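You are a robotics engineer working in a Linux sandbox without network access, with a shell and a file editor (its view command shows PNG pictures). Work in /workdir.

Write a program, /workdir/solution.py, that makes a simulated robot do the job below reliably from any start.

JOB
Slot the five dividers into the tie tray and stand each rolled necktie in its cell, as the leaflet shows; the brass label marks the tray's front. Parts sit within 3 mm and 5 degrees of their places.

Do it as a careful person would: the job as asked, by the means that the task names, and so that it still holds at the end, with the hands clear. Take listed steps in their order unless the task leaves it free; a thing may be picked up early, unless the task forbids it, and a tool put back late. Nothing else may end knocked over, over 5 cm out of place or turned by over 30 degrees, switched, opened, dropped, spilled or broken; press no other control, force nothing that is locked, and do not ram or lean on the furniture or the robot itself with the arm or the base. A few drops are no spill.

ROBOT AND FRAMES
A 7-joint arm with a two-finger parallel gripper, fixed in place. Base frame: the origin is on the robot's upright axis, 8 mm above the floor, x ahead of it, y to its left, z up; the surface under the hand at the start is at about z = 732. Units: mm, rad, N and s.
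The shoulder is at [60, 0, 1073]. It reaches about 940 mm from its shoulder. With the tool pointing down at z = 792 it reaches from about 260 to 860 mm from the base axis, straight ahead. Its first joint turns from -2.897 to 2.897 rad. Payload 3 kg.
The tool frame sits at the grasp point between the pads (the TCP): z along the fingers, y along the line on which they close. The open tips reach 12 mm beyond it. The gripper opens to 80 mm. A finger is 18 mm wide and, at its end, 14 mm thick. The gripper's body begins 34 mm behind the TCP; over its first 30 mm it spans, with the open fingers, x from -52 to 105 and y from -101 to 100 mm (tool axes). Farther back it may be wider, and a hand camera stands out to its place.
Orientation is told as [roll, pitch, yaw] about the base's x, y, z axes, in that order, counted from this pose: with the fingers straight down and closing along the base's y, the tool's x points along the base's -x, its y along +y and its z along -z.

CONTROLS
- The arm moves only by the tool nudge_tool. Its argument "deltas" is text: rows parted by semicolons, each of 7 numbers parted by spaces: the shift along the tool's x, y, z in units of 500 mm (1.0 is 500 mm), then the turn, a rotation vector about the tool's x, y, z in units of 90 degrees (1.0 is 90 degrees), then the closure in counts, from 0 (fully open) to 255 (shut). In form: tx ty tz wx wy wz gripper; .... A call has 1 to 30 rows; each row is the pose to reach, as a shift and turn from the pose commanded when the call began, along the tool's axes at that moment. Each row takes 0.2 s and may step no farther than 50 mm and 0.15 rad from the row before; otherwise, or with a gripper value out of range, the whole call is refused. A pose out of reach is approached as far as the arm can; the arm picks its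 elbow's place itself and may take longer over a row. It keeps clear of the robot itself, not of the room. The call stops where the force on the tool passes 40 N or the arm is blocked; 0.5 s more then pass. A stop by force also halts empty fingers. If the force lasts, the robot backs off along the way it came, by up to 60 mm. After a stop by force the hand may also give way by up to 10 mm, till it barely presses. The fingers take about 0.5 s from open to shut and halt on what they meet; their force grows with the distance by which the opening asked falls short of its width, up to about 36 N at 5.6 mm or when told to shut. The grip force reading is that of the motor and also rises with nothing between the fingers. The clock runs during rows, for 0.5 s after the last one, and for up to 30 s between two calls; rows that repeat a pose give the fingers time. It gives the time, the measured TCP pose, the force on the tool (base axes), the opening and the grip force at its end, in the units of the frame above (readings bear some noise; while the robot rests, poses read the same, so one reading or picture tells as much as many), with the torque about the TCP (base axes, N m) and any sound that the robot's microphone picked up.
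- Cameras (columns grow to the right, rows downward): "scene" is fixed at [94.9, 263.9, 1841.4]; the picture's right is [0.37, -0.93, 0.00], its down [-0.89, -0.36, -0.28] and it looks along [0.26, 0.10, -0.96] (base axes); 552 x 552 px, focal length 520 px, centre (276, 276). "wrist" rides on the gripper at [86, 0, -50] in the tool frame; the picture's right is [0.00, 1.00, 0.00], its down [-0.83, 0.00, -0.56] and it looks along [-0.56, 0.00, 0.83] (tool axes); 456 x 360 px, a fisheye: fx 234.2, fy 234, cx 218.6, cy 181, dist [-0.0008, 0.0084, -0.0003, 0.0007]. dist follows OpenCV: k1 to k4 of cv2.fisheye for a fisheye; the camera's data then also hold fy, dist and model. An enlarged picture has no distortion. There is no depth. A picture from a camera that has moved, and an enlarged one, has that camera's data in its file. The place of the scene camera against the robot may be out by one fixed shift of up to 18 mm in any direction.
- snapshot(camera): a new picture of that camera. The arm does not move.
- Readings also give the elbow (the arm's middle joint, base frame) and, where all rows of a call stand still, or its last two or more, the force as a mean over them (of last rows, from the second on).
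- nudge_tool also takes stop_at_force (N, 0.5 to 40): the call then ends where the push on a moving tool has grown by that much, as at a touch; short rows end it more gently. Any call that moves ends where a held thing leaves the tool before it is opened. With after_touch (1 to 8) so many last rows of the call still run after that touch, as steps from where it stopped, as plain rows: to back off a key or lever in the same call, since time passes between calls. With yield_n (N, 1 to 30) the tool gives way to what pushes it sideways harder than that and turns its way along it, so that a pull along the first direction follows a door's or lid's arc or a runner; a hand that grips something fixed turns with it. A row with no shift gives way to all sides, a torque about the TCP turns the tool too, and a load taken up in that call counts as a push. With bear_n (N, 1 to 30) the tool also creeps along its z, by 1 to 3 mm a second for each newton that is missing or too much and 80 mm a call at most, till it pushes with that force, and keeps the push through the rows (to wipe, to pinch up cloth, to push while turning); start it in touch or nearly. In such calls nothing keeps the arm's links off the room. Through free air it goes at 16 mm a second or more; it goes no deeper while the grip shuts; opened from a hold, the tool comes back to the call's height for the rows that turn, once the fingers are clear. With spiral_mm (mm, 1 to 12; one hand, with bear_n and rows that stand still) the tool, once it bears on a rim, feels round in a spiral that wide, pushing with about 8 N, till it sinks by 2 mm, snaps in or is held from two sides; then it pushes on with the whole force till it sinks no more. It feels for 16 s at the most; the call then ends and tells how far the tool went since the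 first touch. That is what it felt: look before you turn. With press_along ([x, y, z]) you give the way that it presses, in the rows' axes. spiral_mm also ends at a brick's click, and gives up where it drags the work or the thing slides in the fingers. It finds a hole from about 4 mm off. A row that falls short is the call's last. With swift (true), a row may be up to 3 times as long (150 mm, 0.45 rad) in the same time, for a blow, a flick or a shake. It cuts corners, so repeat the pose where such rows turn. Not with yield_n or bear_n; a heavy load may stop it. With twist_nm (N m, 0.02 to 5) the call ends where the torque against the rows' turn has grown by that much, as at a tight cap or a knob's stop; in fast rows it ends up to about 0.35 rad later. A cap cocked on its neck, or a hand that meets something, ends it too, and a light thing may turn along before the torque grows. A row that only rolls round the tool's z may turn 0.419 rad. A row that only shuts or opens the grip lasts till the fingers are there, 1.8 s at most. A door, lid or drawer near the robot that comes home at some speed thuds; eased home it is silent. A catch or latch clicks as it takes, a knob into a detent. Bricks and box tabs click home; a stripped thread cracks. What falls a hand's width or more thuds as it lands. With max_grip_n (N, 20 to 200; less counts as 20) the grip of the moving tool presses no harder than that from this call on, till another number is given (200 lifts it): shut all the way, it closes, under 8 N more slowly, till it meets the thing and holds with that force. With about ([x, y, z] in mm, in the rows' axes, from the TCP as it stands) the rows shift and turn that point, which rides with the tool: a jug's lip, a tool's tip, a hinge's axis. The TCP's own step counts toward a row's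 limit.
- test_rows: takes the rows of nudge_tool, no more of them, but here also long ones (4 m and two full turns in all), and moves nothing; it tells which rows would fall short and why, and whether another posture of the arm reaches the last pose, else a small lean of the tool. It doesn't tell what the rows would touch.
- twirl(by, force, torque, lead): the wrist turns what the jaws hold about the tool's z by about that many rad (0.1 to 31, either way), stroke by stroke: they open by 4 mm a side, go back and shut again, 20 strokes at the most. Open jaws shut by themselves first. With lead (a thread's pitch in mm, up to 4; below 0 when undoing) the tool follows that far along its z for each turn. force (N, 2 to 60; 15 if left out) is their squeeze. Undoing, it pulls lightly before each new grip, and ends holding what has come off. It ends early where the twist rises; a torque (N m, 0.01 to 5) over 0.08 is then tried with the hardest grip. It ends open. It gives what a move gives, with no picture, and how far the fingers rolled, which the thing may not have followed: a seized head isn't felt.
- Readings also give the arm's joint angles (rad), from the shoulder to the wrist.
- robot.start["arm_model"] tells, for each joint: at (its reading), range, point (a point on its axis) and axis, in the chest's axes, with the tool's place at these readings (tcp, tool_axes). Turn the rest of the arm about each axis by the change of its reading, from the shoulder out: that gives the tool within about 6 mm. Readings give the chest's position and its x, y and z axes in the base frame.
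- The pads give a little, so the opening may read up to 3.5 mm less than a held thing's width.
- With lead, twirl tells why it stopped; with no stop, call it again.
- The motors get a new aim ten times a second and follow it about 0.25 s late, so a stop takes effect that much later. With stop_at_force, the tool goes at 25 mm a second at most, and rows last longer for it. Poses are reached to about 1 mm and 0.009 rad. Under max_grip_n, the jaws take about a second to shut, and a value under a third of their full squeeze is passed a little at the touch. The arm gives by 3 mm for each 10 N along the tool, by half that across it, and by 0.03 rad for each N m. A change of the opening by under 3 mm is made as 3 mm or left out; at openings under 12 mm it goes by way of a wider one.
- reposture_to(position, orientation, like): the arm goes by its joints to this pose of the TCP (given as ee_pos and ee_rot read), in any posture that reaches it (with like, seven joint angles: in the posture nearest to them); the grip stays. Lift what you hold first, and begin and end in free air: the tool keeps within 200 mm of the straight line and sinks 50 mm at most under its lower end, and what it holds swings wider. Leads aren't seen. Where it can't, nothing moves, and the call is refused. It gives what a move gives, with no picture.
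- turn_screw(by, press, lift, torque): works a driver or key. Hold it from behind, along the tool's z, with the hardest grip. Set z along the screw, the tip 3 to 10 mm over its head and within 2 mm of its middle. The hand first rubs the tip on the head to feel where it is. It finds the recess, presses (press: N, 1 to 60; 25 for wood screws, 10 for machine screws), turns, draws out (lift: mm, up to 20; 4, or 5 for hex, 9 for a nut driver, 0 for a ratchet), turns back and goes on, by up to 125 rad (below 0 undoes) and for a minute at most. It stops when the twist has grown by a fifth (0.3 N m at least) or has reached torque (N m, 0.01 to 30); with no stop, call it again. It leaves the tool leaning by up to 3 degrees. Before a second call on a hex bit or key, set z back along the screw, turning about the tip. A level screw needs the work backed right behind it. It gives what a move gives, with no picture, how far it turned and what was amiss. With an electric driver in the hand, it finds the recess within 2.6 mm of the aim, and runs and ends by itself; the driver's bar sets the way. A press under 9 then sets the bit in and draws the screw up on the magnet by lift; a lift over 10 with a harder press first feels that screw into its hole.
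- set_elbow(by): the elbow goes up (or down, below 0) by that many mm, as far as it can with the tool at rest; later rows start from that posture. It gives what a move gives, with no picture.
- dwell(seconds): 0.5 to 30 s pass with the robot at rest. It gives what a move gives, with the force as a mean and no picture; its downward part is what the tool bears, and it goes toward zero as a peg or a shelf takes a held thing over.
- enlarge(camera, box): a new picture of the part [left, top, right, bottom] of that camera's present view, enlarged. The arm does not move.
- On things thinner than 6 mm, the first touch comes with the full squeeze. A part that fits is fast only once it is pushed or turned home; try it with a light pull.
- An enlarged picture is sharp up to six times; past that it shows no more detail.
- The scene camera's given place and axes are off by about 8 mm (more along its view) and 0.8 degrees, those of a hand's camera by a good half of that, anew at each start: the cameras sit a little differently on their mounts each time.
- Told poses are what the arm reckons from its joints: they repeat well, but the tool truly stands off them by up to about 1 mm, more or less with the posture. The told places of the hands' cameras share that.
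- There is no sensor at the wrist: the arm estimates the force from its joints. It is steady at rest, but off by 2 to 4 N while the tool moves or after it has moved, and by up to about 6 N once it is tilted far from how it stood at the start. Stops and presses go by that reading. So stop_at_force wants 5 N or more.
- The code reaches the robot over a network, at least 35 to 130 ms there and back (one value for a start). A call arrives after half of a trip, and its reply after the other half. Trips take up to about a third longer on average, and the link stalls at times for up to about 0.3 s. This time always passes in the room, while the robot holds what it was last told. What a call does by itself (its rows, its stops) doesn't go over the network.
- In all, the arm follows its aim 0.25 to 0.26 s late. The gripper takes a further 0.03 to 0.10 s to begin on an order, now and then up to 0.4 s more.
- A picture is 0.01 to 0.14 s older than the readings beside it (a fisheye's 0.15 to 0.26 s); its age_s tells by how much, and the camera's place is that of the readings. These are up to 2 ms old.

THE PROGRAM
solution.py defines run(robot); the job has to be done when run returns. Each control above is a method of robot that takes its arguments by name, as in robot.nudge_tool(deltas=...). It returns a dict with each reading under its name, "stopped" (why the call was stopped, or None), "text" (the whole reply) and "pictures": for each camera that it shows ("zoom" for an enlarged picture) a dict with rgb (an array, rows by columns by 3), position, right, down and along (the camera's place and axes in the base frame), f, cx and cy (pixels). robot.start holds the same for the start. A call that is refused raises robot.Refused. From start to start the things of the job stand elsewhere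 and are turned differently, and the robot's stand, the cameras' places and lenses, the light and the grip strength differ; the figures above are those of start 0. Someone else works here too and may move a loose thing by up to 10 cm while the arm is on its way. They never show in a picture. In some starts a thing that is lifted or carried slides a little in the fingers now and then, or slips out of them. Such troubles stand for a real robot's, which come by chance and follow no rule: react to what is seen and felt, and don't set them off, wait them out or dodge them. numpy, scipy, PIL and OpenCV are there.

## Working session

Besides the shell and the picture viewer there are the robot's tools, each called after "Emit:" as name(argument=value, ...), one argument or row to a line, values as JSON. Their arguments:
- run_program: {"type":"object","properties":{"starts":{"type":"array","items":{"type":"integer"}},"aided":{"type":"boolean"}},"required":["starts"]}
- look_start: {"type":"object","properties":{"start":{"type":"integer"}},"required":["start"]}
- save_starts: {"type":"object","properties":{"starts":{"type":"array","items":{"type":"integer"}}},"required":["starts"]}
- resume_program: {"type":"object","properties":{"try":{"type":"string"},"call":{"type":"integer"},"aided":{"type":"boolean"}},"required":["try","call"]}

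Start 0 reads:
clock: 0.0
ee_pos: [267.3, 416.9, 1010.3]
ee_rot: [0.002, 0.0, 0.002]
ft_force: [0.0, 0.0, 0.0]
torque: [0.0, 0.0, 0.0]
gripper_width: 79.9
gripper_force: 0.0
joint angles: [1.096, -0.168, 0.012, 2.428, 0.003, 0.88, 1.105]
elbow: [71.9, 26.1, 1398.2]
chest position: [0.1, -0.0, 1073.0]
chest axes: [[1.0, 0.0, 0.0], [0.0, 1.0, 0.0], [0.0, 0.0, 1.0]]
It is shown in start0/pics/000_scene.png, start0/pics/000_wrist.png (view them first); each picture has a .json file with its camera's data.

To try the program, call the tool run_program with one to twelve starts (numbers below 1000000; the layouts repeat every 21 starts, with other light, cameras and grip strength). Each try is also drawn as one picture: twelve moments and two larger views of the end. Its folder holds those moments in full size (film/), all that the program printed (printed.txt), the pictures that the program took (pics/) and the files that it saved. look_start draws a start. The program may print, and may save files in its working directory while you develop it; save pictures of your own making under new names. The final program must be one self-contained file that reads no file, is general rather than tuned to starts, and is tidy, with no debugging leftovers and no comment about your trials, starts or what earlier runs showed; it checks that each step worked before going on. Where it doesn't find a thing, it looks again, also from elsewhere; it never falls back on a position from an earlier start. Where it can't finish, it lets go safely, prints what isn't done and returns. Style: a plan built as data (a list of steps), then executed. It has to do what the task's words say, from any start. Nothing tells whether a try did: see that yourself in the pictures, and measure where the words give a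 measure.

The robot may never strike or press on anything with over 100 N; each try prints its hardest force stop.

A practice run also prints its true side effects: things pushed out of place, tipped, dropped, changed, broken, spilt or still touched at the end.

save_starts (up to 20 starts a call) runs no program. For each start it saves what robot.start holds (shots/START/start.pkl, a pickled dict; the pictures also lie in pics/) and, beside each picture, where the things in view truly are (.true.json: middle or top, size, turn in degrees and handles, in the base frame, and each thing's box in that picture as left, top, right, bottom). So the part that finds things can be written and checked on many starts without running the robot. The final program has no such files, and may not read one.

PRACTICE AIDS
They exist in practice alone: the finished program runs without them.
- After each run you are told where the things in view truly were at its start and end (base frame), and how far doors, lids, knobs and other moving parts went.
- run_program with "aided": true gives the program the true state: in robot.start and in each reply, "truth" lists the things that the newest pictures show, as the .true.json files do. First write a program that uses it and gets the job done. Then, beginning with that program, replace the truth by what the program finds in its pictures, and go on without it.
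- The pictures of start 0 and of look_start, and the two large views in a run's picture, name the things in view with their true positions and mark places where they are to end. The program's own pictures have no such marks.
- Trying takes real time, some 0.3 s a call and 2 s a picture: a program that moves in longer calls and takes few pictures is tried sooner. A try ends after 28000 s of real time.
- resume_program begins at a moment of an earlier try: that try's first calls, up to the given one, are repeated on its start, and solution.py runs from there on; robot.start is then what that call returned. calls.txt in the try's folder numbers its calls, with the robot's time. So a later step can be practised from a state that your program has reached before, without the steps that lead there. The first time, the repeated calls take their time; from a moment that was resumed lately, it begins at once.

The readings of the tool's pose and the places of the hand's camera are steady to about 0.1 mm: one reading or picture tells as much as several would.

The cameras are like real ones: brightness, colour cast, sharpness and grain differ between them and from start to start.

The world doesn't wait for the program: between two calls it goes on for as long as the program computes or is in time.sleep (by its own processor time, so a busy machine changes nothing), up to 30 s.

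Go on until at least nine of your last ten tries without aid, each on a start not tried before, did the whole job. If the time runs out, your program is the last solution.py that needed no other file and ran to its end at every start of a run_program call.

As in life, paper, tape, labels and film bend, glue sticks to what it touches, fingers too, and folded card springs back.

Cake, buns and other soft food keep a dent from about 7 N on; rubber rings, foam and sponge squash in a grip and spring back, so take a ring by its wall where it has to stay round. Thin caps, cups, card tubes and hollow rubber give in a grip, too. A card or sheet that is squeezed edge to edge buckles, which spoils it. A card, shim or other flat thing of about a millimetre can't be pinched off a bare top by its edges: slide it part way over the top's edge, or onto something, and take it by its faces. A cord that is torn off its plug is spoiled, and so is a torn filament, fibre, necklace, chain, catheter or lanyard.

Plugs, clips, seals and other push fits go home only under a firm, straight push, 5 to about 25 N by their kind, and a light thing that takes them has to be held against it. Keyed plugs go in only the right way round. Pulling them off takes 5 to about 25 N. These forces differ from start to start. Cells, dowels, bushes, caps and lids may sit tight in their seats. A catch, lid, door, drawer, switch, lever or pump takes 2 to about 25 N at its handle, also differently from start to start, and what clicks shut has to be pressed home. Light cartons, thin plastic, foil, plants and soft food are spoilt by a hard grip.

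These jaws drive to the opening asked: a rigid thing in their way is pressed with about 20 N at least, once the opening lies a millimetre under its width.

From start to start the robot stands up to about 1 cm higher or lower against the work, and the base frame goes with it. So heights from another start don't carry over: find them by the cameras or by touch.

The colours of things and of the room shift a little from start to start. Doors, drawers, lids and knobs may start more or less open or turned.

```bash
cd /workdir; ls -laR . | head -50; cat start0/pics/*.json; nproc; python3 -c "import cv2,scipy,numpy;print(cv2.__version__,scipy.__version__,numpy.__version__)"
```

```text
.:
total 16
drwxr-xr-x  4 agent agent 4096 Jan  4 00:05 .
drwxr-xr-x 22 root  root  4096 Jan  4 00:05 ..
drwxr-xr-x  2 agent agent 4096 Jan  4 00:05 pics
drwxr-xr-x  3 agent agent 4096 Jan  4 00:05 start0

./pics:
total 8
drwxr-xr-x 2 agent agent 4096 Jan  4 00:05 .
drwxr-xr-x 4 agent agent 4096 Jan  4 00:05 ..

./start0:
total 12
drwxr-xr-x 3 agent agent 4096 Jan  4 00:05 .
drwxr-xr-x 4 agent agent 4096 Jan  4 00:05 ..
drwxr-xr-x 2 agent agent 4096 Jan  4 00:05 pics

./start0/pics:
total 652
drwxr-xr-x 2 agent agent   4096 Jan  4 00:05 .
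drwxr-xr-x 3 agent agent   4096 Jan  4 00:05 ..
-rw-r--r-- 1 agent agent    193 Jan  1  1970 000_scene.json
-rw-r--r-- 1 agent agent 414267 Jan  1  1970 000_scene.png
-rw-r--r-- 1 agent agent    269 Jan  1  1970 000_wrist.json
-rw-r--r-- 1 agent agent 230061 Jan  1  1970 000_wrist.png
{"position": [94.9, 263.9, 1841.4], "right": [0.3738, -0.9275, 0.0], "down": [-0.8913, -0.3592, -0.2766], "along": [0.2566, 0.1034, -0.961], "f": 519.8, "cx": 276.0, "cy": 276.0, "age_s": 0.06}{"position": [181.9, 416.5, 1060.1], "right": [-0.0002, 1.0, 0.001], "down": [0.8272, -0.0003, 0.5619], "along": [0.5619, 0.001, -0.8272], "f": 234.2, "cx": 218.6, "cy": 181.0, "fy": 234.0, "dist": [-0.0008, 0.0084, -0.0003, 0.0007], "model": "fisheye", "age_s": 0.199}2
4.12.0 1.16.1 2.3.5
```

View /workdir/start0/pics/000_scene.png

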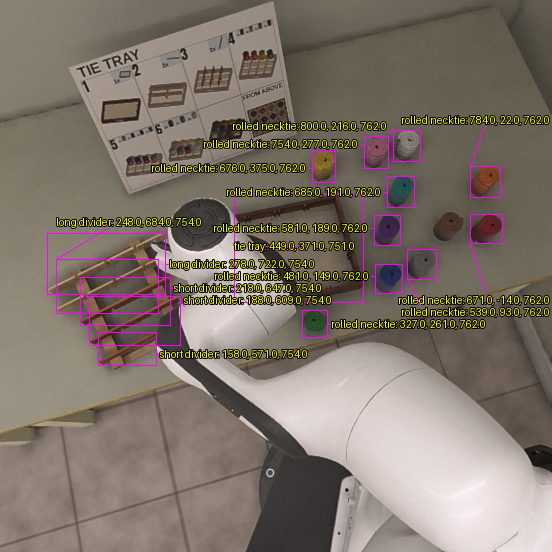

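View /workdir/start0/pics/000_wrist.png

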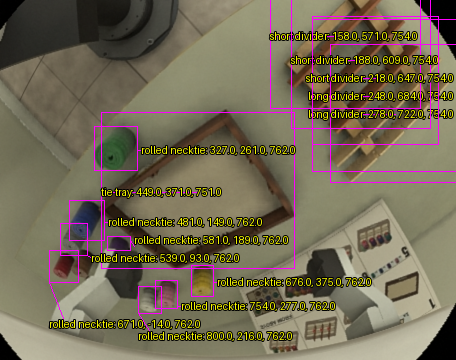

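Emit:
save_starts(
  starts=[0,1,2,3,4,5,6,7,8,9,10,11,12,13,14,15,16,17,18,19],
)

```text
shots/0: start.pkl, pics/000_scene.true.json, pics/000_wrist.true.json
shots/1: start.pkl, pics/000_scene.true.json, pics/000_wrist.true.json
shots/2: start.pkl, pics/000_scene.true.json, pics/000_wrist.true.json
shots/3: start.pkl, pics/000_scene.true.json, pics/000_wrist.true.json
shots/4: start.pkl, pics/000_scene.true.json, pics/000_wrist.true.json
shots/5: start.pkl, pics/000_scene.true.json, pics/000_wrist.true.json
shots/6: start.pkl, pics/000_scene.true.json, pics/000_wrist.true.json
shots/7: start.pkl, pics/000_scene.true.json, pics/000_wrist.true.json
shots/8: start.pkl, pics/000_scene.true.json, pics/000_wrist.true.json
shots/9: start.pkl, pics/000_scene.true.json, pics/000_wrist.true.json
shots/10: start.pkl, pics/000_scene.true.json, pics/000_wrist.true.json
shots/11: start.pkl, pics/000_scene.true.json, pics/000_wrist.true.json
shots/12: start.pkl, pics/000_scene.true.json, pics/000_wrist.true.json
shots/13: start.pkl, pics/000_scene.true.json, pics/000_wrist.true.json
shots/14: start.pkl, pics/000_scene.true.json, pics/000_wrist.true.json
shots/15: start.pkl, pics/000_scene.true.json, pics/000_wrist.true.json
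shots/16: start.pkl, pics/000_scene.true.json, pics/000_wrist.true.json
shots/17: start.pkl, pics/000_scene.true.json, pics/000_wrist.true.json
shots/18: start.pkl, pics/000_scene.true.json, pics/000_wrist.true.json
shots/19: start.pkl, pics/000_scene.true.json, pics/000_wrist.true.json
```

Emit:
look_start(
  start=1,
)

```text
clock: 0.0
ee_pos: [63.3, 428.2, 1072.2]
ee_rot: [0.0, -0.004, 0.002]
ft_force: [0.0, 0.0, 0.0]
torque: [0.0, 0.0, 0.0]
gripper_width: 79.9
gripper_force: 0.1
joint angles: [1.126, -0.394, 0.41, 2.447, 0.173, 1.065, 1.421]
elbow: [8.0, -32.0, 1394.0]
chest position: [0.1, -0.0, 1073.0]
chest axes: [[1.0, 0.0, 0.0], [0.0, 1.0, 0.0], [0.0, 0.0, 1.0]]
pictures: runs/002_start1/pics/000_scene.png, runs/002_start1/pics/000_wrist.png
```

```bash
cd /workdir; ls -R shots/0; cat shots/0/pics/000_scene.true.json; echo; python3 -c "
import pickle
s=pickle.load(open('shots/0/start.pkl','rb'))
for k,v in s.items():
    if k=='pictures':
        for c,p in v.items(): print(c,{a:(b if a!='rgb' else b.shape) for a,b in p.items()})
    else: print(k,repr(v))
"
```

```text
shots/0:
pics
start.pkl

shots/0/pics:
000_scene.json
000_scene.png
000_scene.true.json
000_wrist.json
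000_wrist.png
000_wrist.true.json
{"time_s": 0.0, "things": [{"name": "tie tray", "centre": [449.0, 371.0, 751.0], "size": [284.0, 218.0, 38.0], "yaw": -54.0, "tilt": 0, "foot_top_z": [732.0, 770.0], "box": [234, 194, 363, 302]}, {"name": "long divider", "centre": [248.0, 684.0, 754.0], "size": [267.0, 4.0, 32.0], "yaw": -39.0, "tilt": 0, "foot_top_z": [738.0, 770.0], "box": [56, 259, 158, 313]}, {"name": "long divider", "centre": [278.0, 722.0, 754.0], "size": [267.0, 4.0, 32.0], "yaw": -39.0, "tilt": 0, "foot_top_z": [738.0, 770.0], "box": [47, 233, 165, 294]}, {"name": "short divider", "centre": [158.0, 571.0, 754.0], "size": [199.0, 4.0, 32.0], "yaw": -39.0, "tilt": 0, "foot_top_z": [738.0, 770.0], "box": [98, 332, 156, 365]}, {"name": "short divider", "centre": [188.0, 609.0, 754.0], "size": [199.0, 4.0, 32.0], "yaw": -39.0, "tilt": 0, "foot_top_z": [738.0, 770.0], "box": [89, 296, 180, 345]}, {"name": "short divider", "centre": [218.0, 647.0, 754.0], "size": [199.0, 4.0, 32.0], "yaw": -39.0, "tilt": 0, "foot_top_z": [738.0, 770.0], "box": [80, 277, 170, 325]}, {"name": "rolled necktie", "centre": [671.0, -14.0, 762.0], "size": [50.0, 50.0, 60.0], "yaw": -22.0, "tilt": 0, "foot_top_z": [732.0, 792.0], "box": [470, 214, 502, 243]}, {"name": "rolled necktie", "centre": [784.0, 22.0, 762.0], "size": [50.0, 50.0, 60.0], "yaw": 18.0, "tilt": 0, "foot_top_z": [732.0, 792.0], "box": [470, 166, 500, 197]}, {"name": "rolled necktie", "centre": [676.0, 375.0, 762.0], "size": [50.0, 50.0, 60.0], "yaw": 8.0, "tilt": 0, "foot_top_z": [732.0, 792.0], "box": [312, 151, 335, 182]}, {"name": "rolled necktie", "centre": [327.0, 261.0, 762.0], "size": [50.0, 50.0, 60.0], "yaw": 137.0, "tilt": 0, "foot_top_z": [732.0, 792.0], "box": [302, 310, 327, 337]}, {"name": "rolled necktie", "centre":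 [685.0, 191.0, 762.0], "size": [50.0, 50.0, 60.0], "yaw": 21.0, "tilt": 0, "foot_top_z": [732.0, 792.0], "box": [387, 176, 414, 207]}, {"name": "rolled necktie", "centre": [481.0, 149.0, 762.0], "size": [50.0, 50.0, 60.0], "yaw": 39.0, "tilt": 0, "foot_top_z": [732.0, 792.0], "box": [375, 264, 402, 293]}, {"name": "rolled necktie", "centre": [581.0, 189.0, 762.0], "size": [50.0, 50.0, 60.0], "yaw": -131.0, "tilt": 0, "foot_top_z": [732.0, 792.0], "box": [374, 215, 400, 245]}, {"name": "rolled necktie", "centre": [754.0, 277.0, 762.0], "size": [50.0, 50.0, 60.0], "yaw": -137.0, "tilt": 0, "foot_top_z": [732.0, 792.0], "box": [364, 136, 388, 168]}, {"name": "rolled necktie", "centre": [800.0, 216.0, 762.0], "size": [50.0, 50.0, 60.0], "yaw": -70.0, "tilt": 0, "foot_top_z": [732.0, 792.0], "box": [393, 130, 420, 161]}, {"name": "rolled necktie", "centre": [539.0, 93.0, 762.0], "size": [50.0, 50.0, 60.0], "yaw": 18.0, "tilt": 0, "foot_top_z": [732.0, 792.0], "box": [407, 249, 436, 279]}]}
stopped None
text 'clock: 0.0\nee_pos: [267.3, 416.9, 1010.3]\nee_rot: [0.002, 0.0, 0.002]\nft_force: [0.0, 0.0, 0.0]\ntorque: [0.0, 0.0, 0.0]\ngripper_width: 79.9\ngripper_force: 0.0\njoint angles: [1.096, -0.168, 0.012, 2.428, 0.003, 0.88, 1.105]\nelbow: [71.9, 26.1, 1398.2]\nchest position: [0.1, -0.0, 1073.0]\nchest axes: [[1.0, 0.0, 0.0], [0.0, 1.0, 0.0], [0.0, 0.0, 1.0]]'
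clock 0.0
ee_pos [267.3, 416.9, 1010.3]
ee_rot [0.002, 0.0, 0.002]
ft_force [0.0, 0.0, 0.0]
torque [0.0, 0.0, 0.0]
gripper_width 79.9
gripper_force 0.0
joint angles [1.096, -0.168, 0.012, 2.428, 0.003, 0.88, 1.105]
elbow [71.9, 26.1, 1398.2]
chest position [0.1, -0.0, 1073.0]
chest axes [[1.0, 0.0, 0.0], [0.0, 1.0, 0.0], [0.0, 0.0, 1.0]]
scene {'position': array([  94.9,  263.9, 1841.4]), 'right': array([ 0.3738, -0.9275,  0.    ]), 'down': array([-0.8913, -0.3592, -0.2766]), 'along': array([ 0.2566,  0.1034, -0.961 ]), 'f': 519.8, 'cx': 276.0, 'cy': 276.0, 'age_s': 0.06, 'rgb': (552, 552, 3)}
wrist {'position': array([ 181.9,  416.5, 1060.1]), 'right': array([-2.e-04,  1.e+00,  1.e-03]), 'down': array([ 8.272e-01, -3.000e-04,  5.619e-01]), 'along': array([ 0.5619,  0.001 , -0.8272]), 'f': 234.2, 'cx': 218.6, 'cy': 181.0, 'fy': 234.0, 'dist': array([-0.0008,  0.0084, -0.0003,  0.0007]), 'model': 'fisheye', 'age_s': 0.199, 'rgb': (360, 456, 3)}
arm_model {'at': [1.09659, -0.16738, 0.01257, 2.42863, 0.00279, 0.87877, 1.10532], 'range': [[-2.86234, 2.86234], [-1.72788, 1.72788], [-2.86234, 2.86234], [0.10472, 3.03687], [-2.86234, 2.86234], [-0.57596, 3.12414], [-3.64774, 2.07694]], 'point': [[60.0, 0.0, 0.0], [60.0, 0.0, 0.0], [36.0, -46.8, 311.6], [72.2, 26.0, 325.3], [227.8, 337.9, 144.3], [227.8, 337.9, 144.3], [267.3, 416.8, 37.5]], 'axis': [[0.0, 0.0, 1.0], [-0.8897, 0.4566, 0.0], [-0.076, -0.1482, 0.986], [-0.8952, 0.4456, -0.0021], [0.3447, 0.6896, -0.6369], [-0.8944, 0.4472, 0.0001], [0.0005, 0.0013, -1.0]], 'slides': [False, False, False, False, False, False, False], 'tcp': [267.3, 416.9, -62.5], 'tool_axes': [[-1.0, -0.0019, -0.0005], [-0.0019, 1.0, 0.0013], [0.0005, 0.0013, -1.0]]}
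```

View /workdir/runs/002_start1/pics/000_scene.png

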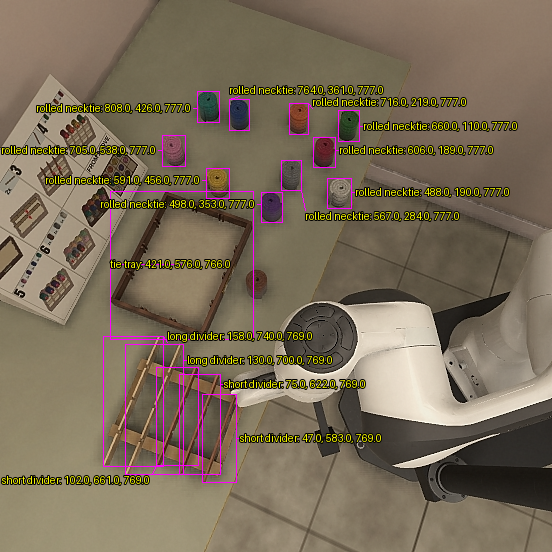

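Emit:
save_starts(
  starts=[20,21,22,23,42],
)

```text
shots/20: start.pkl, pics/000_scene.true.json, pics/000_wrist.true.json
shots/21: start.pkl, pics/000_scene.true.json, pics/000_wrist.true.json
shots/22: start.pkl, pics/000_scene.true.json, pics/000_wrist.true.json
shots/23: start.pkl, pics/000_scene.true.json, pics/000_wrist.true.json
shots/42: start.pkl, pics/000_scene.true.json, pics/000_wrist.true.json
```

```bash
cd /workdir; mkdir -p tmp; python3 -c "
from PIL import Image
ids=list(range(21))+[21,22,42]
for k in range(4):
    im=Image.new('RGB',(552*3,552*2))
    for j,i in enumerate(ids[k*6:k*6+6]):
        im.paste(Image.open(f'shots/{i}/pics/000_scene.png'),((j%3)*552,(j//3)*552))
    im.save(f'tmp/m{k}.png')
"
```

```text
(no output)
```

View /workdir/tmp/m0.png

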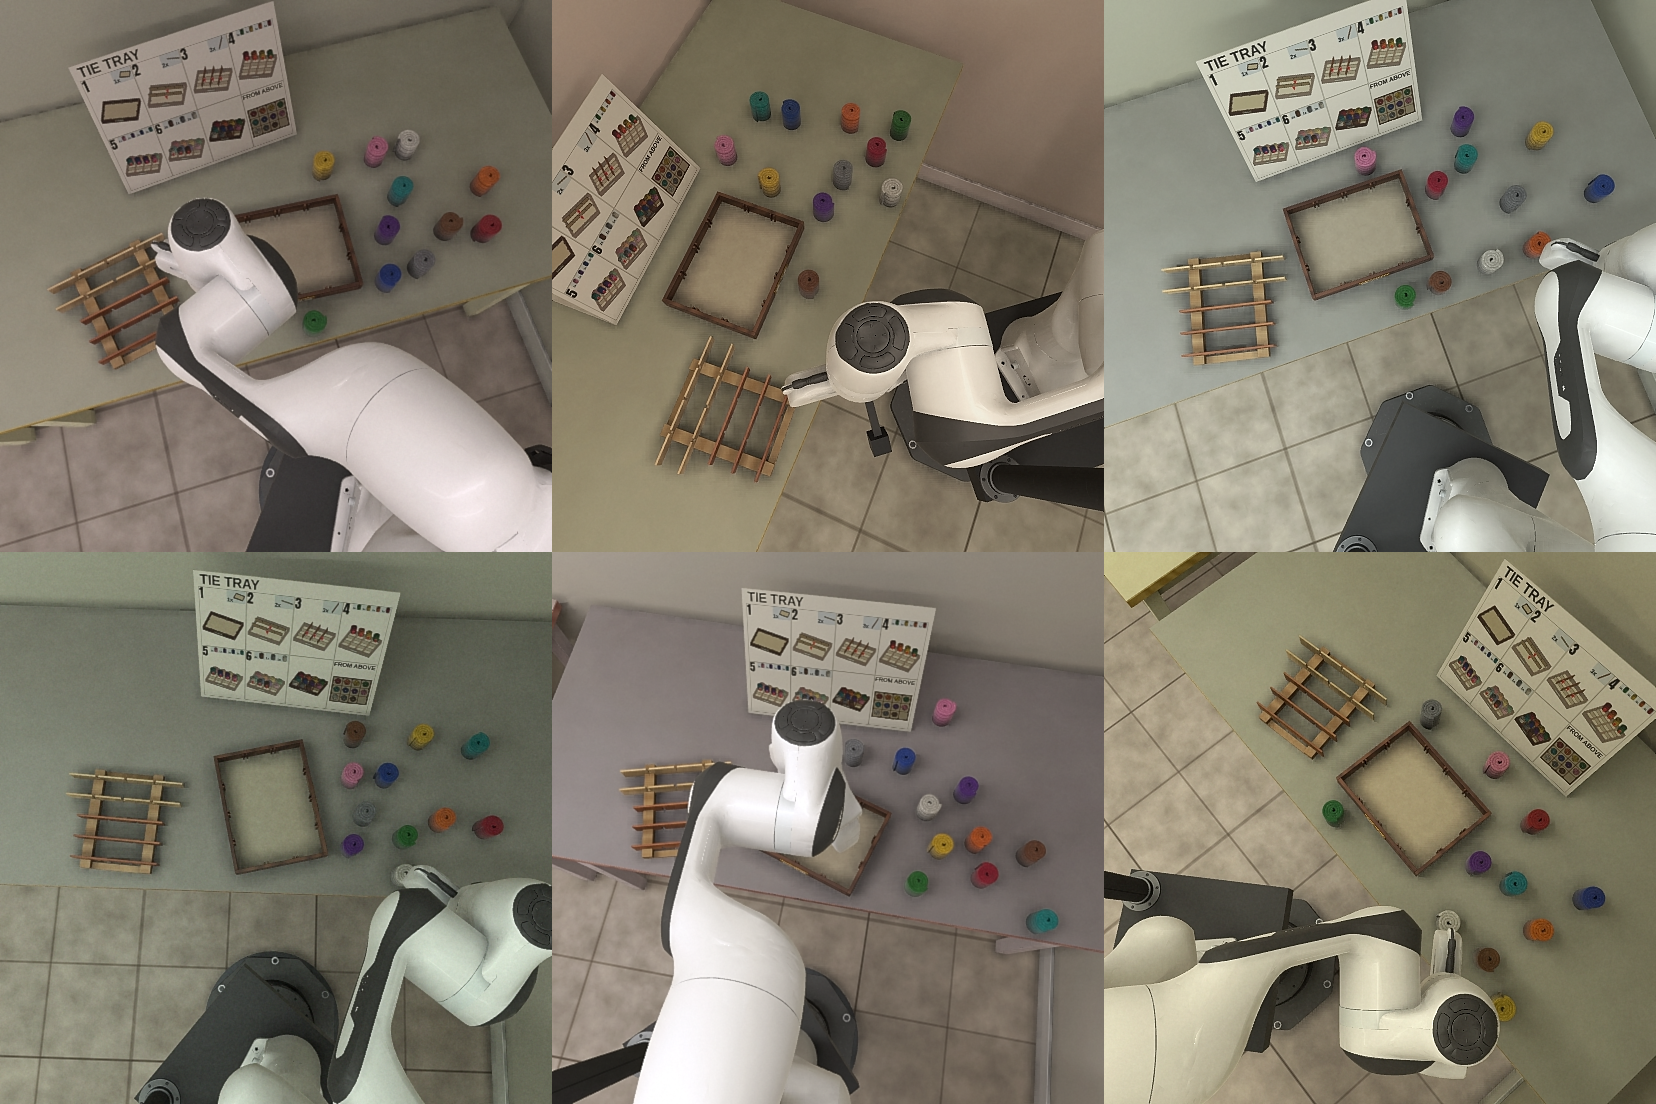

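View /workdir/tmp/m1.png

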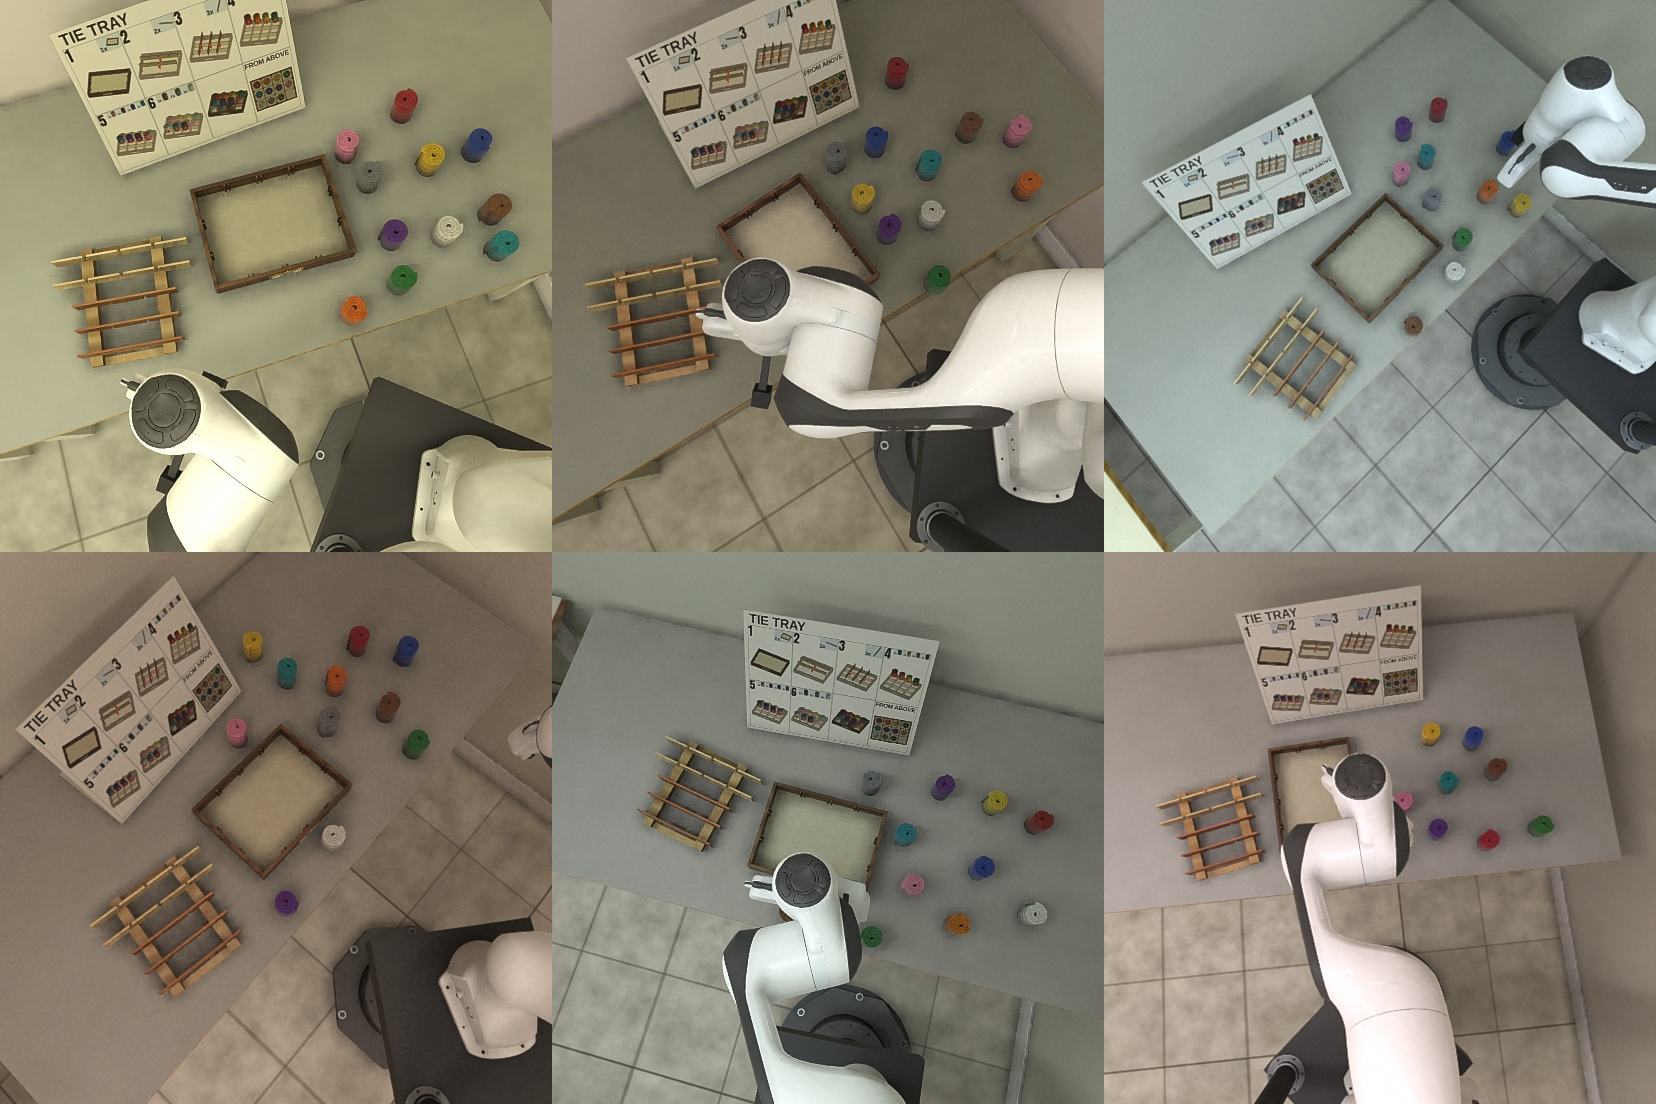

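View /workdir/tmp/m2.png

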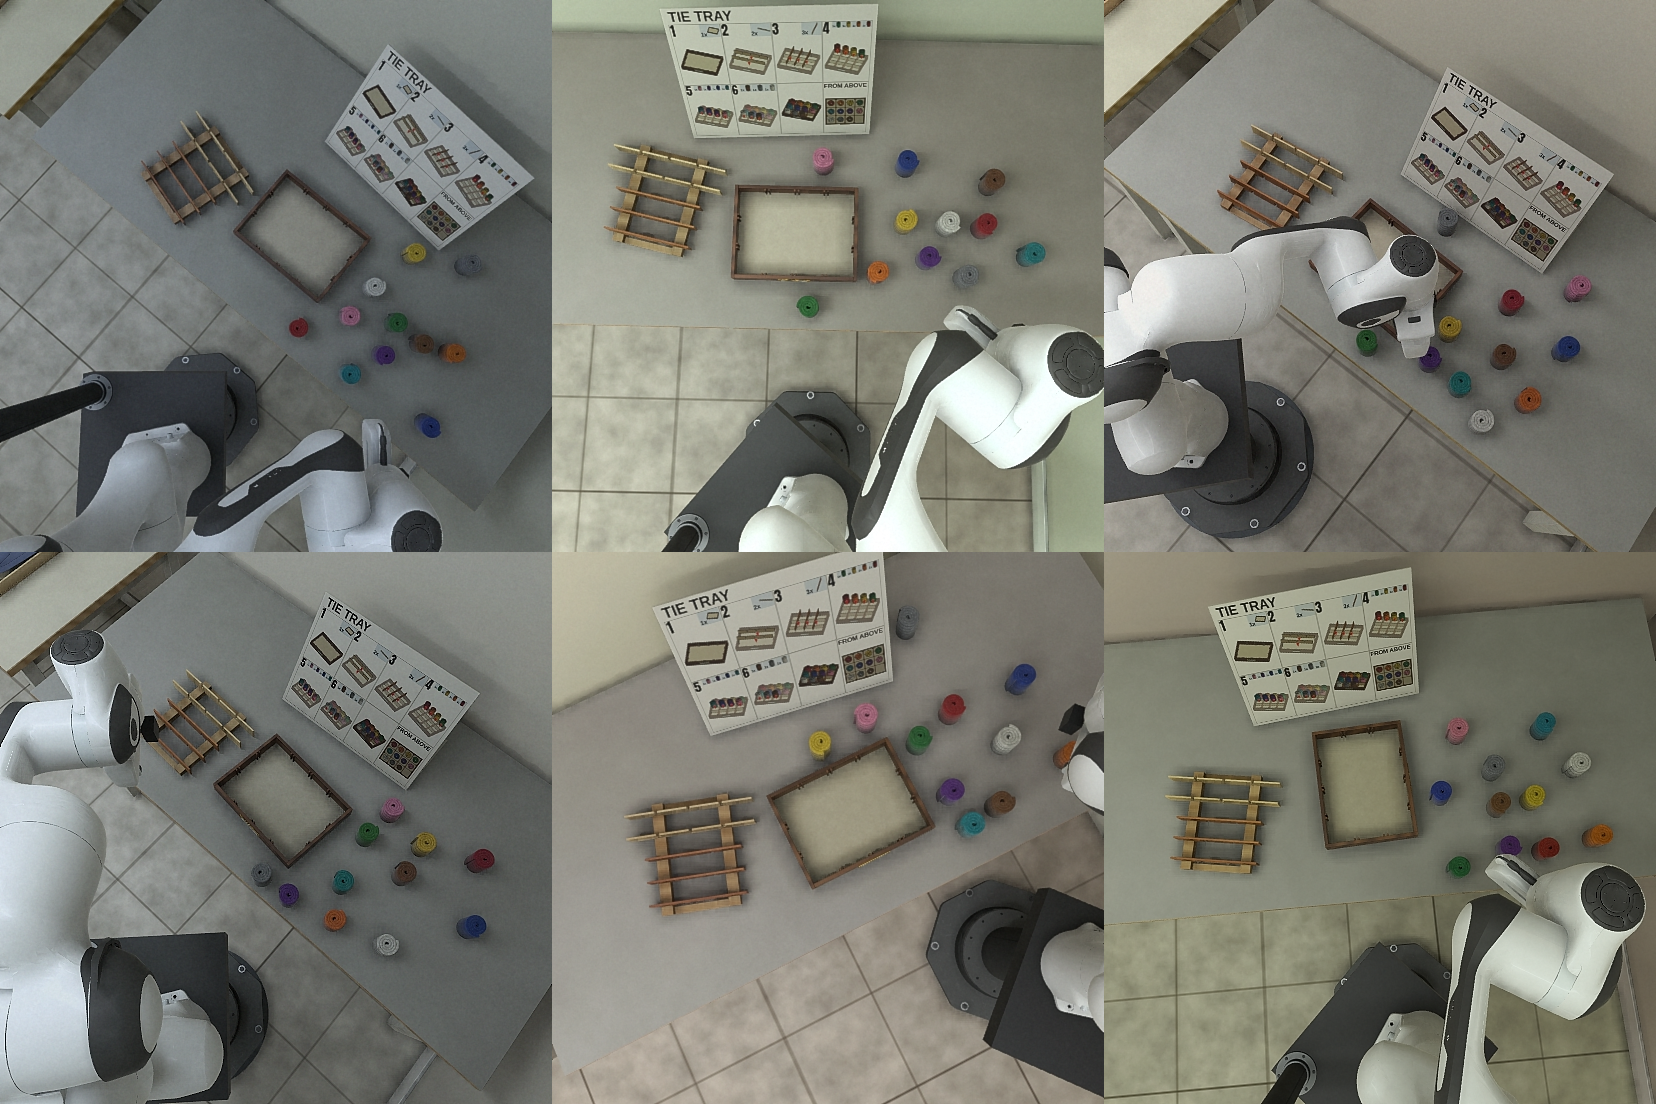

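View /workdir/tmp/m3.png

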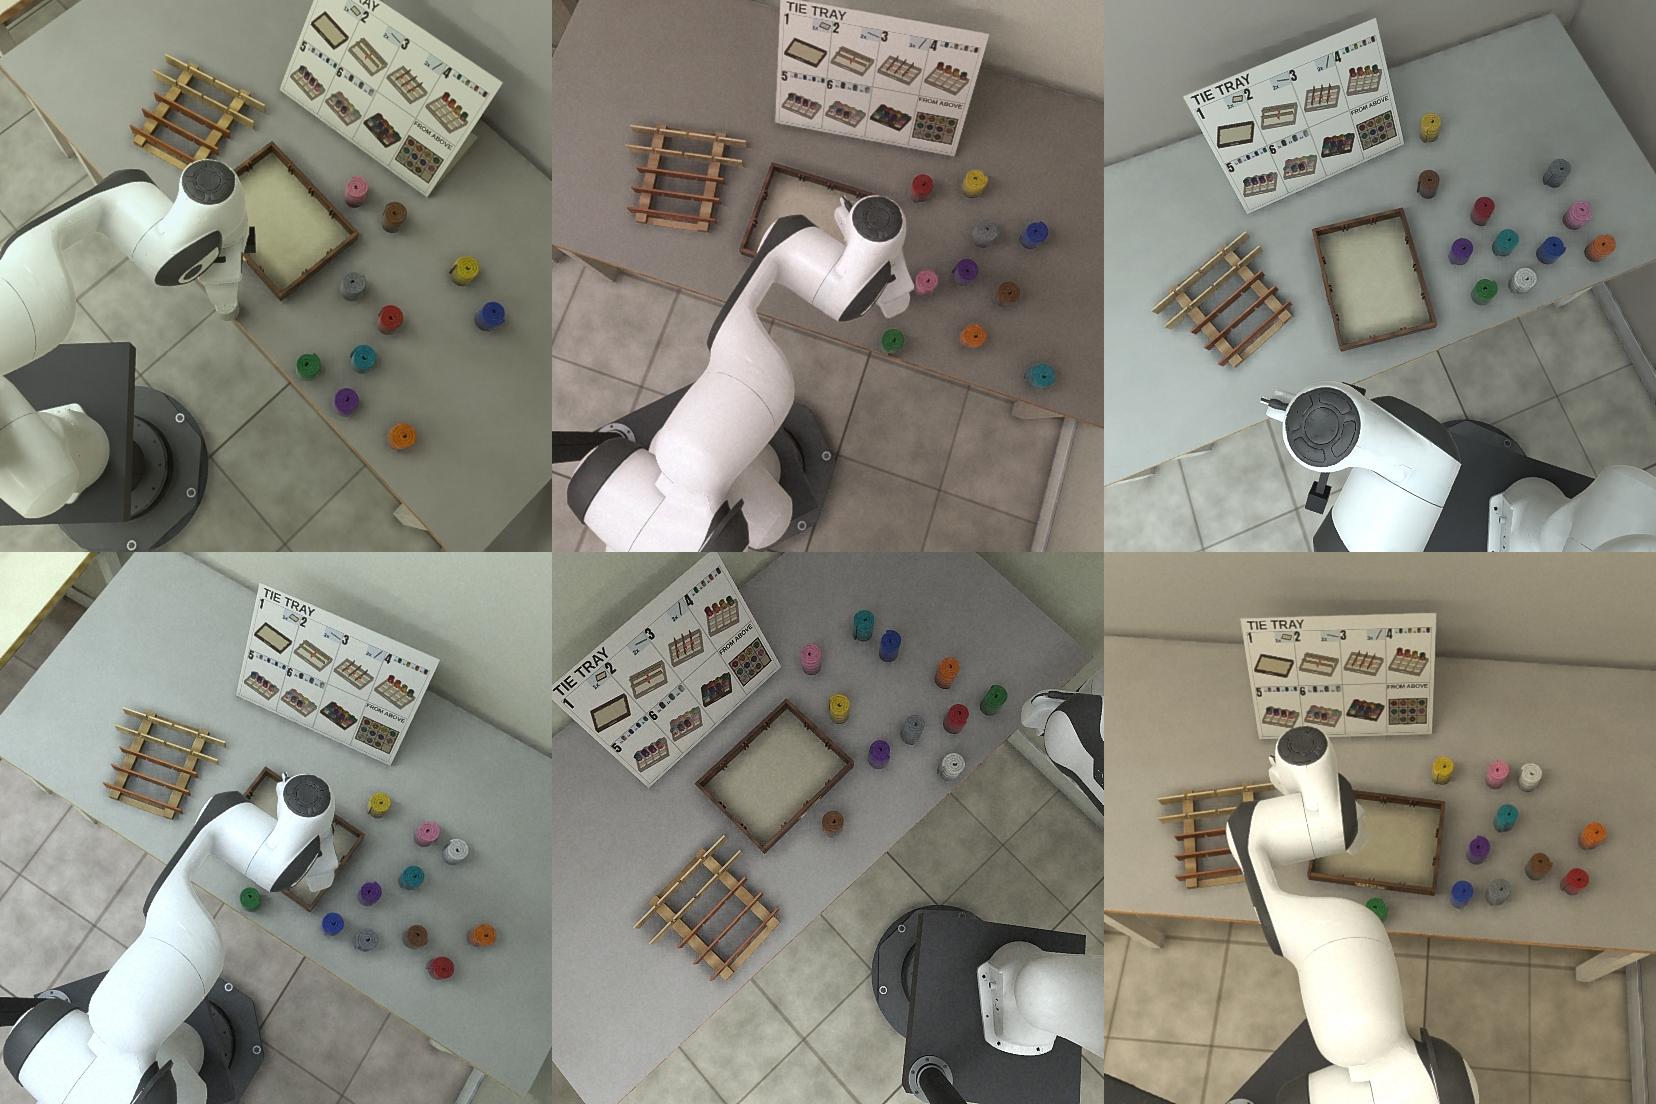

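```bash
cd /workdir; cat > solution.py <<'E'
import pickle
def run(robot):
    print(robot.start.keys())
    print(robot.start.get('truth'))
    for box in ([100,0,330,230],[260,75,330,145],[250,0,342,92],[120,60,240,180],[170,160,320,310],[45,130,185,270],[320,130,500,310]):
        r=robot.enlarge(camera='scene',box=box)
        print(r['text'], {k:{a:(b if a!='rgb' else b.shape) for a,b in p.items()} for k,p in r['pictures'].items()})
        print(r.get('truth'))
    print([a for a in dir(robot) if not a.startswith('_')])
E
python3 - <<'E'
import json,pickle,numpy as np
for i in list(range(24))+[42]:
    t=json.load(open(f'/workdir/shots/{i}/pics/000_scene.true.json'))['things']
    s=pickle.load(open(f'/workdir/shots/{i}/start.pkl','rb'))
    tr=[a for a in t if a['name']=='tie tray']
    ti=np.array([a['centre'] for a in t if 'neck' in a['name']])
    dv=[a for a in t if 'divider' in a['name']]
    r=np.hypot(ti[:,0]-60,ti[:,1]); 
    rd=[np.hypot(a['centre'][0]-60,a['centre'][1]) for a in dv]
    print(i,len(t),[(a['centre'],a['yaw'],a['size']) for a in tr],'div',dv[0]['centre'],dv[0]['yaw'],int(min(rd)),int(max(rd)),'ties r',int(r.min()),int(r.max()),'ee',s['ee_pos'],s['pictures']['scene']['position'],s['pictures']['scene']['f'], set(a['name'] for a in t)-{'tie tray','long divider','short divider','rolled necktie'})
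E
```

```text
0 16 [([449.0, 371.0, 751.0], -54.0, [284.0, 218.0, 38.0])] div [248.0, 684.0, 754.0] -39.0 579 754 ties r 373 770 ee [267.3, 416.9, 1010.3] [  94.9  263.9 1841.4] 519.8 set()
1 16 [([421.0, 576.0, 766.0], -37.0, [284.0, 218.0, 38.0])] div [130.0, 700.0, 769.0] -35.0 583 746 ties r 468 860 ee [63.3, 428.2, 1072.2] [ -17.   510.8 1839.1] 507.9 set()
2 16 [([453.0, 469.0, 762.0], -45.0, [284.0, 218.0, 38.0])] div [221.0, 682.0, 765.0] -58.0 606 736 ties r 440 825 ee [482.5, 49.3, 1056.5] [ 229.1  302.5 1871. ] 498.3 set()
3 16 [([480.0, 406.0, 754.0], 52.0, [284.0, 218.0, 38.0])] div [269.0, 677.0, 757.0] -55.0 601 746 ties r 496 854 ee [474.6, 16.2, 1074.0] [ 298.9  230.5 1885.6] 485.4 set()
4 16 [([399.0, 373.0, 753.0], -62.0, [284.0, 218.0, 38.0])] div [180.0, 649.0, 756.0] -30.0 526 704 ties r 467 888 ee [367.0, 318.1, 1064.8] [ 227.7   63.5 1827.4] 476.1 set()
5 16 [([415.0, 449.0, 766.0], -44.0, [284.0, 218.0, 38.0])] div [190.0, 702.0, 769.0] -32.0 581 758 ties r 432 799 ee [481.5, 58.3, 1025.2] [ 395.2  149.4 1848.2] 492.4 set()
6 16 [([363.0, 520.0, 762.0], -52.0, [284.0, 218.0, 38.0])] div [152.0, 747.0, 765.0] -57.0 668 784 ties r 363 739 ee [-14.6, 456.3, 987.4] [  23.5  350.4 1817.4] 546.6 set()
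7 16 [([315.0, 520.0, 758.0], -135.0, [284.0, 218.0, 38.0])] div [179.0, 786.0, 761.0] -69.0 735 819 ties r 330 809 ee [91.3, 501.6, 1006.2] [ -31.1  416.9 1831.5] 539.5 set()
8 16 [([602.0, 299.0, 753.0], -90.0, [284.0, 218.0, 38.0])] div [598.0, 642.0, 756.0] -82.0 737 873 ties r 368 753 ee [468.9, -31.8, 1003.5] [ 393.5  514.  1846. ] 425.2 set()
9 16 [([489.0, 375.0, 764.0], -51.0, [284.0, 218.0, 38.0])] div [292.0, 637.0, 767.0] -60.0 574 715 ties r 416 896 ee [422.2, -101.3, 1024.7] [ 115.4  424.9 1797.5] 495.9 set()
10 16 [([598.0, 191.0, 751.0], -95.0, [284.0, 218.0, 38.0])] div [703.0, 498.0, 754.0] -105.0 734 842 ties r 338 748 ee [429.5, 166.3, 1013.4] [ 359.9  114.5 1912.5] 491.1 set()
11 16 [([359.0, 604.0, 753.0], 53.0, [284.0, 218.0, 38.0])] div [144.0, 770.0, 756.0] -28.0 643 819 ties r 448 812 ee [373.1, 417.3, 1042.0] [ 275.3  284.2 1904.8] 450.9 set()
12 16 [([362.0, 569.0, 766.0], 140.0, [284.0, 218.0, 38.0])] div [119.0, 762.0, 769.0] -56.0 683 795 ties r 438 876 ee [463.9, 65.4, 1030.0] [ 273.3  328.9 1886.4] 444.3 set()
13 16 [([487.0, 437.0, 769.0], -50.0, [284.0, 218.0, 38.0])] div [383.0, 750.0, 772.0] -62.0 710 854 ties r 438 803 ee [504.7, 8.9, 1090.3] [ 354.5  236.6 1914.3] 500.3 set()
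14 16 [([518.0, 280.0, 749.0], -50.0, [284.0, 218.0, 38.0])] div [321.0, 584.0, 752.0] -40.0 502 686 ties r 405 897 ee [525.1, 104.8, 976.3] [ 411.7 -237.2 2158.3] 643.9 set()
15 16 [([313.0, 538.0, 751.0], -51.0, [284.0, 218.0, 38.0])] div [124.0, 794.0, 754.0] -48.0 699 832 ties r 384 797 ee [33.1, 535.3, 1059.6] [ 282.9  105.  1852.1] 466.0 set()
16 16 [([605.0, -108.0, 767.0], -130.0, [284.0, 218.0, 38.0])] div [895.0, 57.0, 770.0] -148.0 779 860 ties r 354 807 ee [291.0, -320.2, 1009.7] [ 551.1   96.2 1842.9] 519.1 set()
17 16 [([420.0, 483.0, 760.0], 49.0, [284.0, 218.0, 38.0])] div [170.0, 710.0, 763.0] -53.0 623 753 ties r 393 787 ee [384.6, 67.3, 1076.5] [ 218.6  234.  1881.9] 483.9 set()
18 16 [([468.0, 470.0, 751.0], -52.0, [284.0, 218.0, 38.0])] div [313.0, 768.0, 754.0] -32.0 669 854 ties r 410 868 ee [382.8, 298.6, 1022.1] [ 466.8 -107.5 2137.3] 686.9 set()
19 16 [([420.0, 404.0, 762.0], -44.0, [284.0, 218.0, 38.0])] div [226.0, 688.0, 765.0] -35.0 576 752 ties r 405 793 ee [435.7, 213.8, 1057.0] [ 257.   -23.9 2237.2] 690.3 set()
20 16 [([429.0, 459.0, 752.0], -148.0, [284.0, 218.0, 38.0])] div [302.0, 788.0, 755.0] -29.0 684 871 ties r 461 887 ee [120.0, 393.0, 1077.3] [ 139.8  346.3 1839.9] 493.0 set()
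21 16 [([449.0, 371.0, 767.0], -54.0, [284.0, 218.0, 38.0])] div [248.0, 684.0, 770.0] -39.0 579 753 ties r 372 770 ee [448.1, 285.1, 1055.2] [ 316.1   25.  2219.6] 645.2 set()
22 16 [([421.0, 576.0, 749.0], -37.0, [284.0, 218.0, 38.0])] div [130.0, 700.0, 752.0] -35.0 583 746 ties r 468 860 ee [479.9, 49.4, 1033.6] [  99.7  415.  1863.9] 513.2 set()
23 16 [([453.0, 469.0, 757.0], -45.0, [284.0, 218.0, 38.0])] div [221.0, 682.0, 760.0] -58.0 606 736 ties r 440 825 ee [434.7, 208.7, 1044.6] [ 291.   231.7 1869.8] 476.4 set()
42 16 [([449.0, 371.0, 761.0], -54.0, [284.0, 218.0, 38.0])] div [248.0, 684.0, 764.0] -39.0 579 753 ties r 372 770 ee [324.6, 389.9, 1086.6] [ 100.2   21.  2180.6] 658.0 set()
```

Emit:
run_program(
  starts=[13],
  aided=true,
)

```text
start 13: the program ran to its end; ended at 0 s after 7 calls; force stops 0; side effects: none; picture: runs/004_start13/film.png
truly, at the start (base frame, mm): tie tray middle [487.0, 437.0, 769.0], turned -50.0 degrees; long divider middle [383.0, 750.0, 772.0], turned -62.0 degrees; long divider middle [426.0, 772.0, 772.0], turned -62.0 degrees; short divider middle [255.0, 683.0, 772.0], turned -62.0 degrees; short divider middle [298.0, 706.0, 772.0], turned -62.0 degrees; short divider middle [340.0, 728.0, 772.0], turned -62.0 degrees; rolled necktie middle [786.0, 123.0, 780.0], turned 64.0 degrees; rolled necktie middle [541.0, 235.0, 780.0], turned 22.0 degrees; rolled necktie middle [671.0, 266.0, 780.0], turned -157.0 degrees; rolled necktie middle [379.0, 301.0, 780.0], turned -49.0 degrees; rolled necktie middle [801.0, 1.0, 780.0], turned -87.0 degrees; rolled necktie middle [782.0, 353.0, 780.0], turned 124.0 degrees; rolled necktie middle [642.0, 173.0, 780.0], turned 129.0 degrees; rolled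 necktie middle [657.0, 502.0, 780.0], turned 115.0 degrees; rolled necktie middle [734.0, 189.0, 780.0], turned 96.0 degrees; rolled necktie middle [668.0, 80.0, 780.0], turned 92.0 degrees
truly, at the end (base frame, mm): tie tray middle [487.0, 437.0, 769.0], turned -50.0 degrees; long divider middle [383.0, 750.0, 772.0], turned -62.0 degrees; long divider middle [426.0, 772.0, 772.0], turned -62.0 degrees; short divider middle [255.0, 683.0, 772.0], turned -62.0 degrees; short divider middle [298.0, 706.0, 772.0], turned -62.0 degrees; short divider middle [340.0, 728.0, 772.0], turned -62.0 degrees; rolled necktie middle [786.0, 123.0, 780.0], turned 64.0 degrees; rolled necktie middle [541.0, 235.0, 780.0], turned 22.0 degrees; rolled necktie middle [671.0, 266.0, 780.0], turned -157.0 degrees; rolled necktie middle [379.0, 301.0, 780.0], turned -49.0 degrees; rolled necktie middle [801.0, 1.0, 780.0], turned -87.0 degrees; rolled necktie middle [782.0, 353.0, 780.0], turned 124.0 degrees; rolled necktie middle [642.0, 173.0, 780.0], turned 129.0 degrees; rolled necktie middle [657.0, 502.0, 780.0], turned 115.0 degrees; rolled necktie middle [734.0, 189.0, 780.0], turned 96.0 degrees; rolled necktie middle [668.0, 80.0, 780.0], turned 92.0 degrees
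6, -0.7499,  0.    ]), 'down': array([-0.7434, -0.6559, -0.1311]), 'along': array([ 0.0983,  0.0867, -0.9914]), 'f': 1534.2, 'cx': -134.9, 'cy': 447.7, 'age_s': 0.094, 'rgb': (552, 552, 3)}}
[{'name': 'tie tray', 'centre': [487.0, 437.0, 769.0], 'size': [284.0, 218.0, 38.0], 'yaw': -50.0, 'tilt': 0, 'foot_top_z': [750.0, 788.0]}, {'name': 'long divider', 'centre': [383.0, 750.0, 772.0], 'size': [267.0, 4.0, 32.0], 'yaw': -62.0, 'tilt': 0, 'foot_top_z': [756.0, 788.0]}, {'name': 'long divider', 'centre': [426.0, 772.0, 772.0], 'size': [267.0, 4.0, 32.0], 'yaw': -62.0, 'tilt': 0, 'foot_top_z': [756.0, 788.0]}, {'name': 'short divider', 'centre': [255.0, 683.0, 772.0], 'size': [199.0, 4.0, 32.0], 'yaw': -62.0, 'tilt': 0, 'foot_top_z': [756.0, 788.0]}, {'name': 'short divider', 'centre': [298.0, 706.0, 772.0], 'size': [199.0, 4.0, 32.0], 'yaw': -62.0, 'tilt': 0, 'foot_top_z': [756.0, 788.0]}, {'name': 'short divider', 'centre': [340.0, 728.0, 772.0], 'size': [199.0, 4.0, 32.0], 'yaw': -62.0, 'tilt': 0, 'foot_top_z': [756.0, 788.0]}, {'name': 'rolled necktie', 'centre': [786.0, 123.0, 780.0], 'size': [50.0, 50.0, 60.0], 'yaw': 64.0, 'tilt': 0, 'foot_top_z': [750.0, 810.0]}, {'name': 'rolled necktie', 'centre': [541.0, 235.0, 780.0], 'size': [50.0, 50.0, 60.0], 'yaw': 22.0, 'tilt': 0, 'foot_top_z': [750.0, 810.0]}, {'name': 'rolled necktie', 'centre': [671.0, 266.0, 780.0], 'size': [50.0, 50.0, 60.0], 'yaw': -157.0, 'tilt': 0, 'foot_top_z': [750.0, 810.0]}, {'name': 'rolled necktie', 'centre': [379.0, 301.0, 780.0], 'size': [50.0, 50.0, 60.0], 'yaw': -49.0, 'tilt': 0, 'foot_top_z': [750.0, 810.0]}, {'name': 'rolled necktie', 'centre': [801.0, 1.0, 780.0], 'size': [50.0, 50.0, 60.0], 'yaw': -87.0, 'tilt': 0, 'foot_top_z': [750.0, 810.0]}, {'name': 'rolled necktie', 'centre': [782.0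, 353.0, 780.0], 'size': [50.0, 50.0, 60.0], 'yaw': 124.0, 'tilt': 0, 'foot_top_z': [750.0, 810.0]}, {'name': 'rolled necktie', 'centre': [642.0, 173.0, 780.0], 'size': [50.0, 50.0, 60.0], 'yaw': 129.0, 'tilt': 0, 'foot_top_z': [750.0, 810.0]}, {'name': 'rolled necktie', 'centre': [657.0, 502.0, 780.0], 'size': [50.0, 50.0, 60.0], 'yaw': 115.0, 'tilt': 0, 'foot_top_z': [750.0, 810.0]}, {'name': 'rolled necktie', 'centre': [734.0, 189.0, 780.0], 'size': [50.0, 50.0, 60.0], 'yaw': 96.0, 'tilt': 0, 'foot_top_z': [750.0, 810.0]}, {'name': 'rolled necktie', 'centre': [668.0, 80.0, 780.0], 'size': [50.0, 50.0, 60.0], 'yaw': 92.0, 'tilt': 0, 'foot_top_z': [750.0, 810.0]}]
['Refused', 'start']
```

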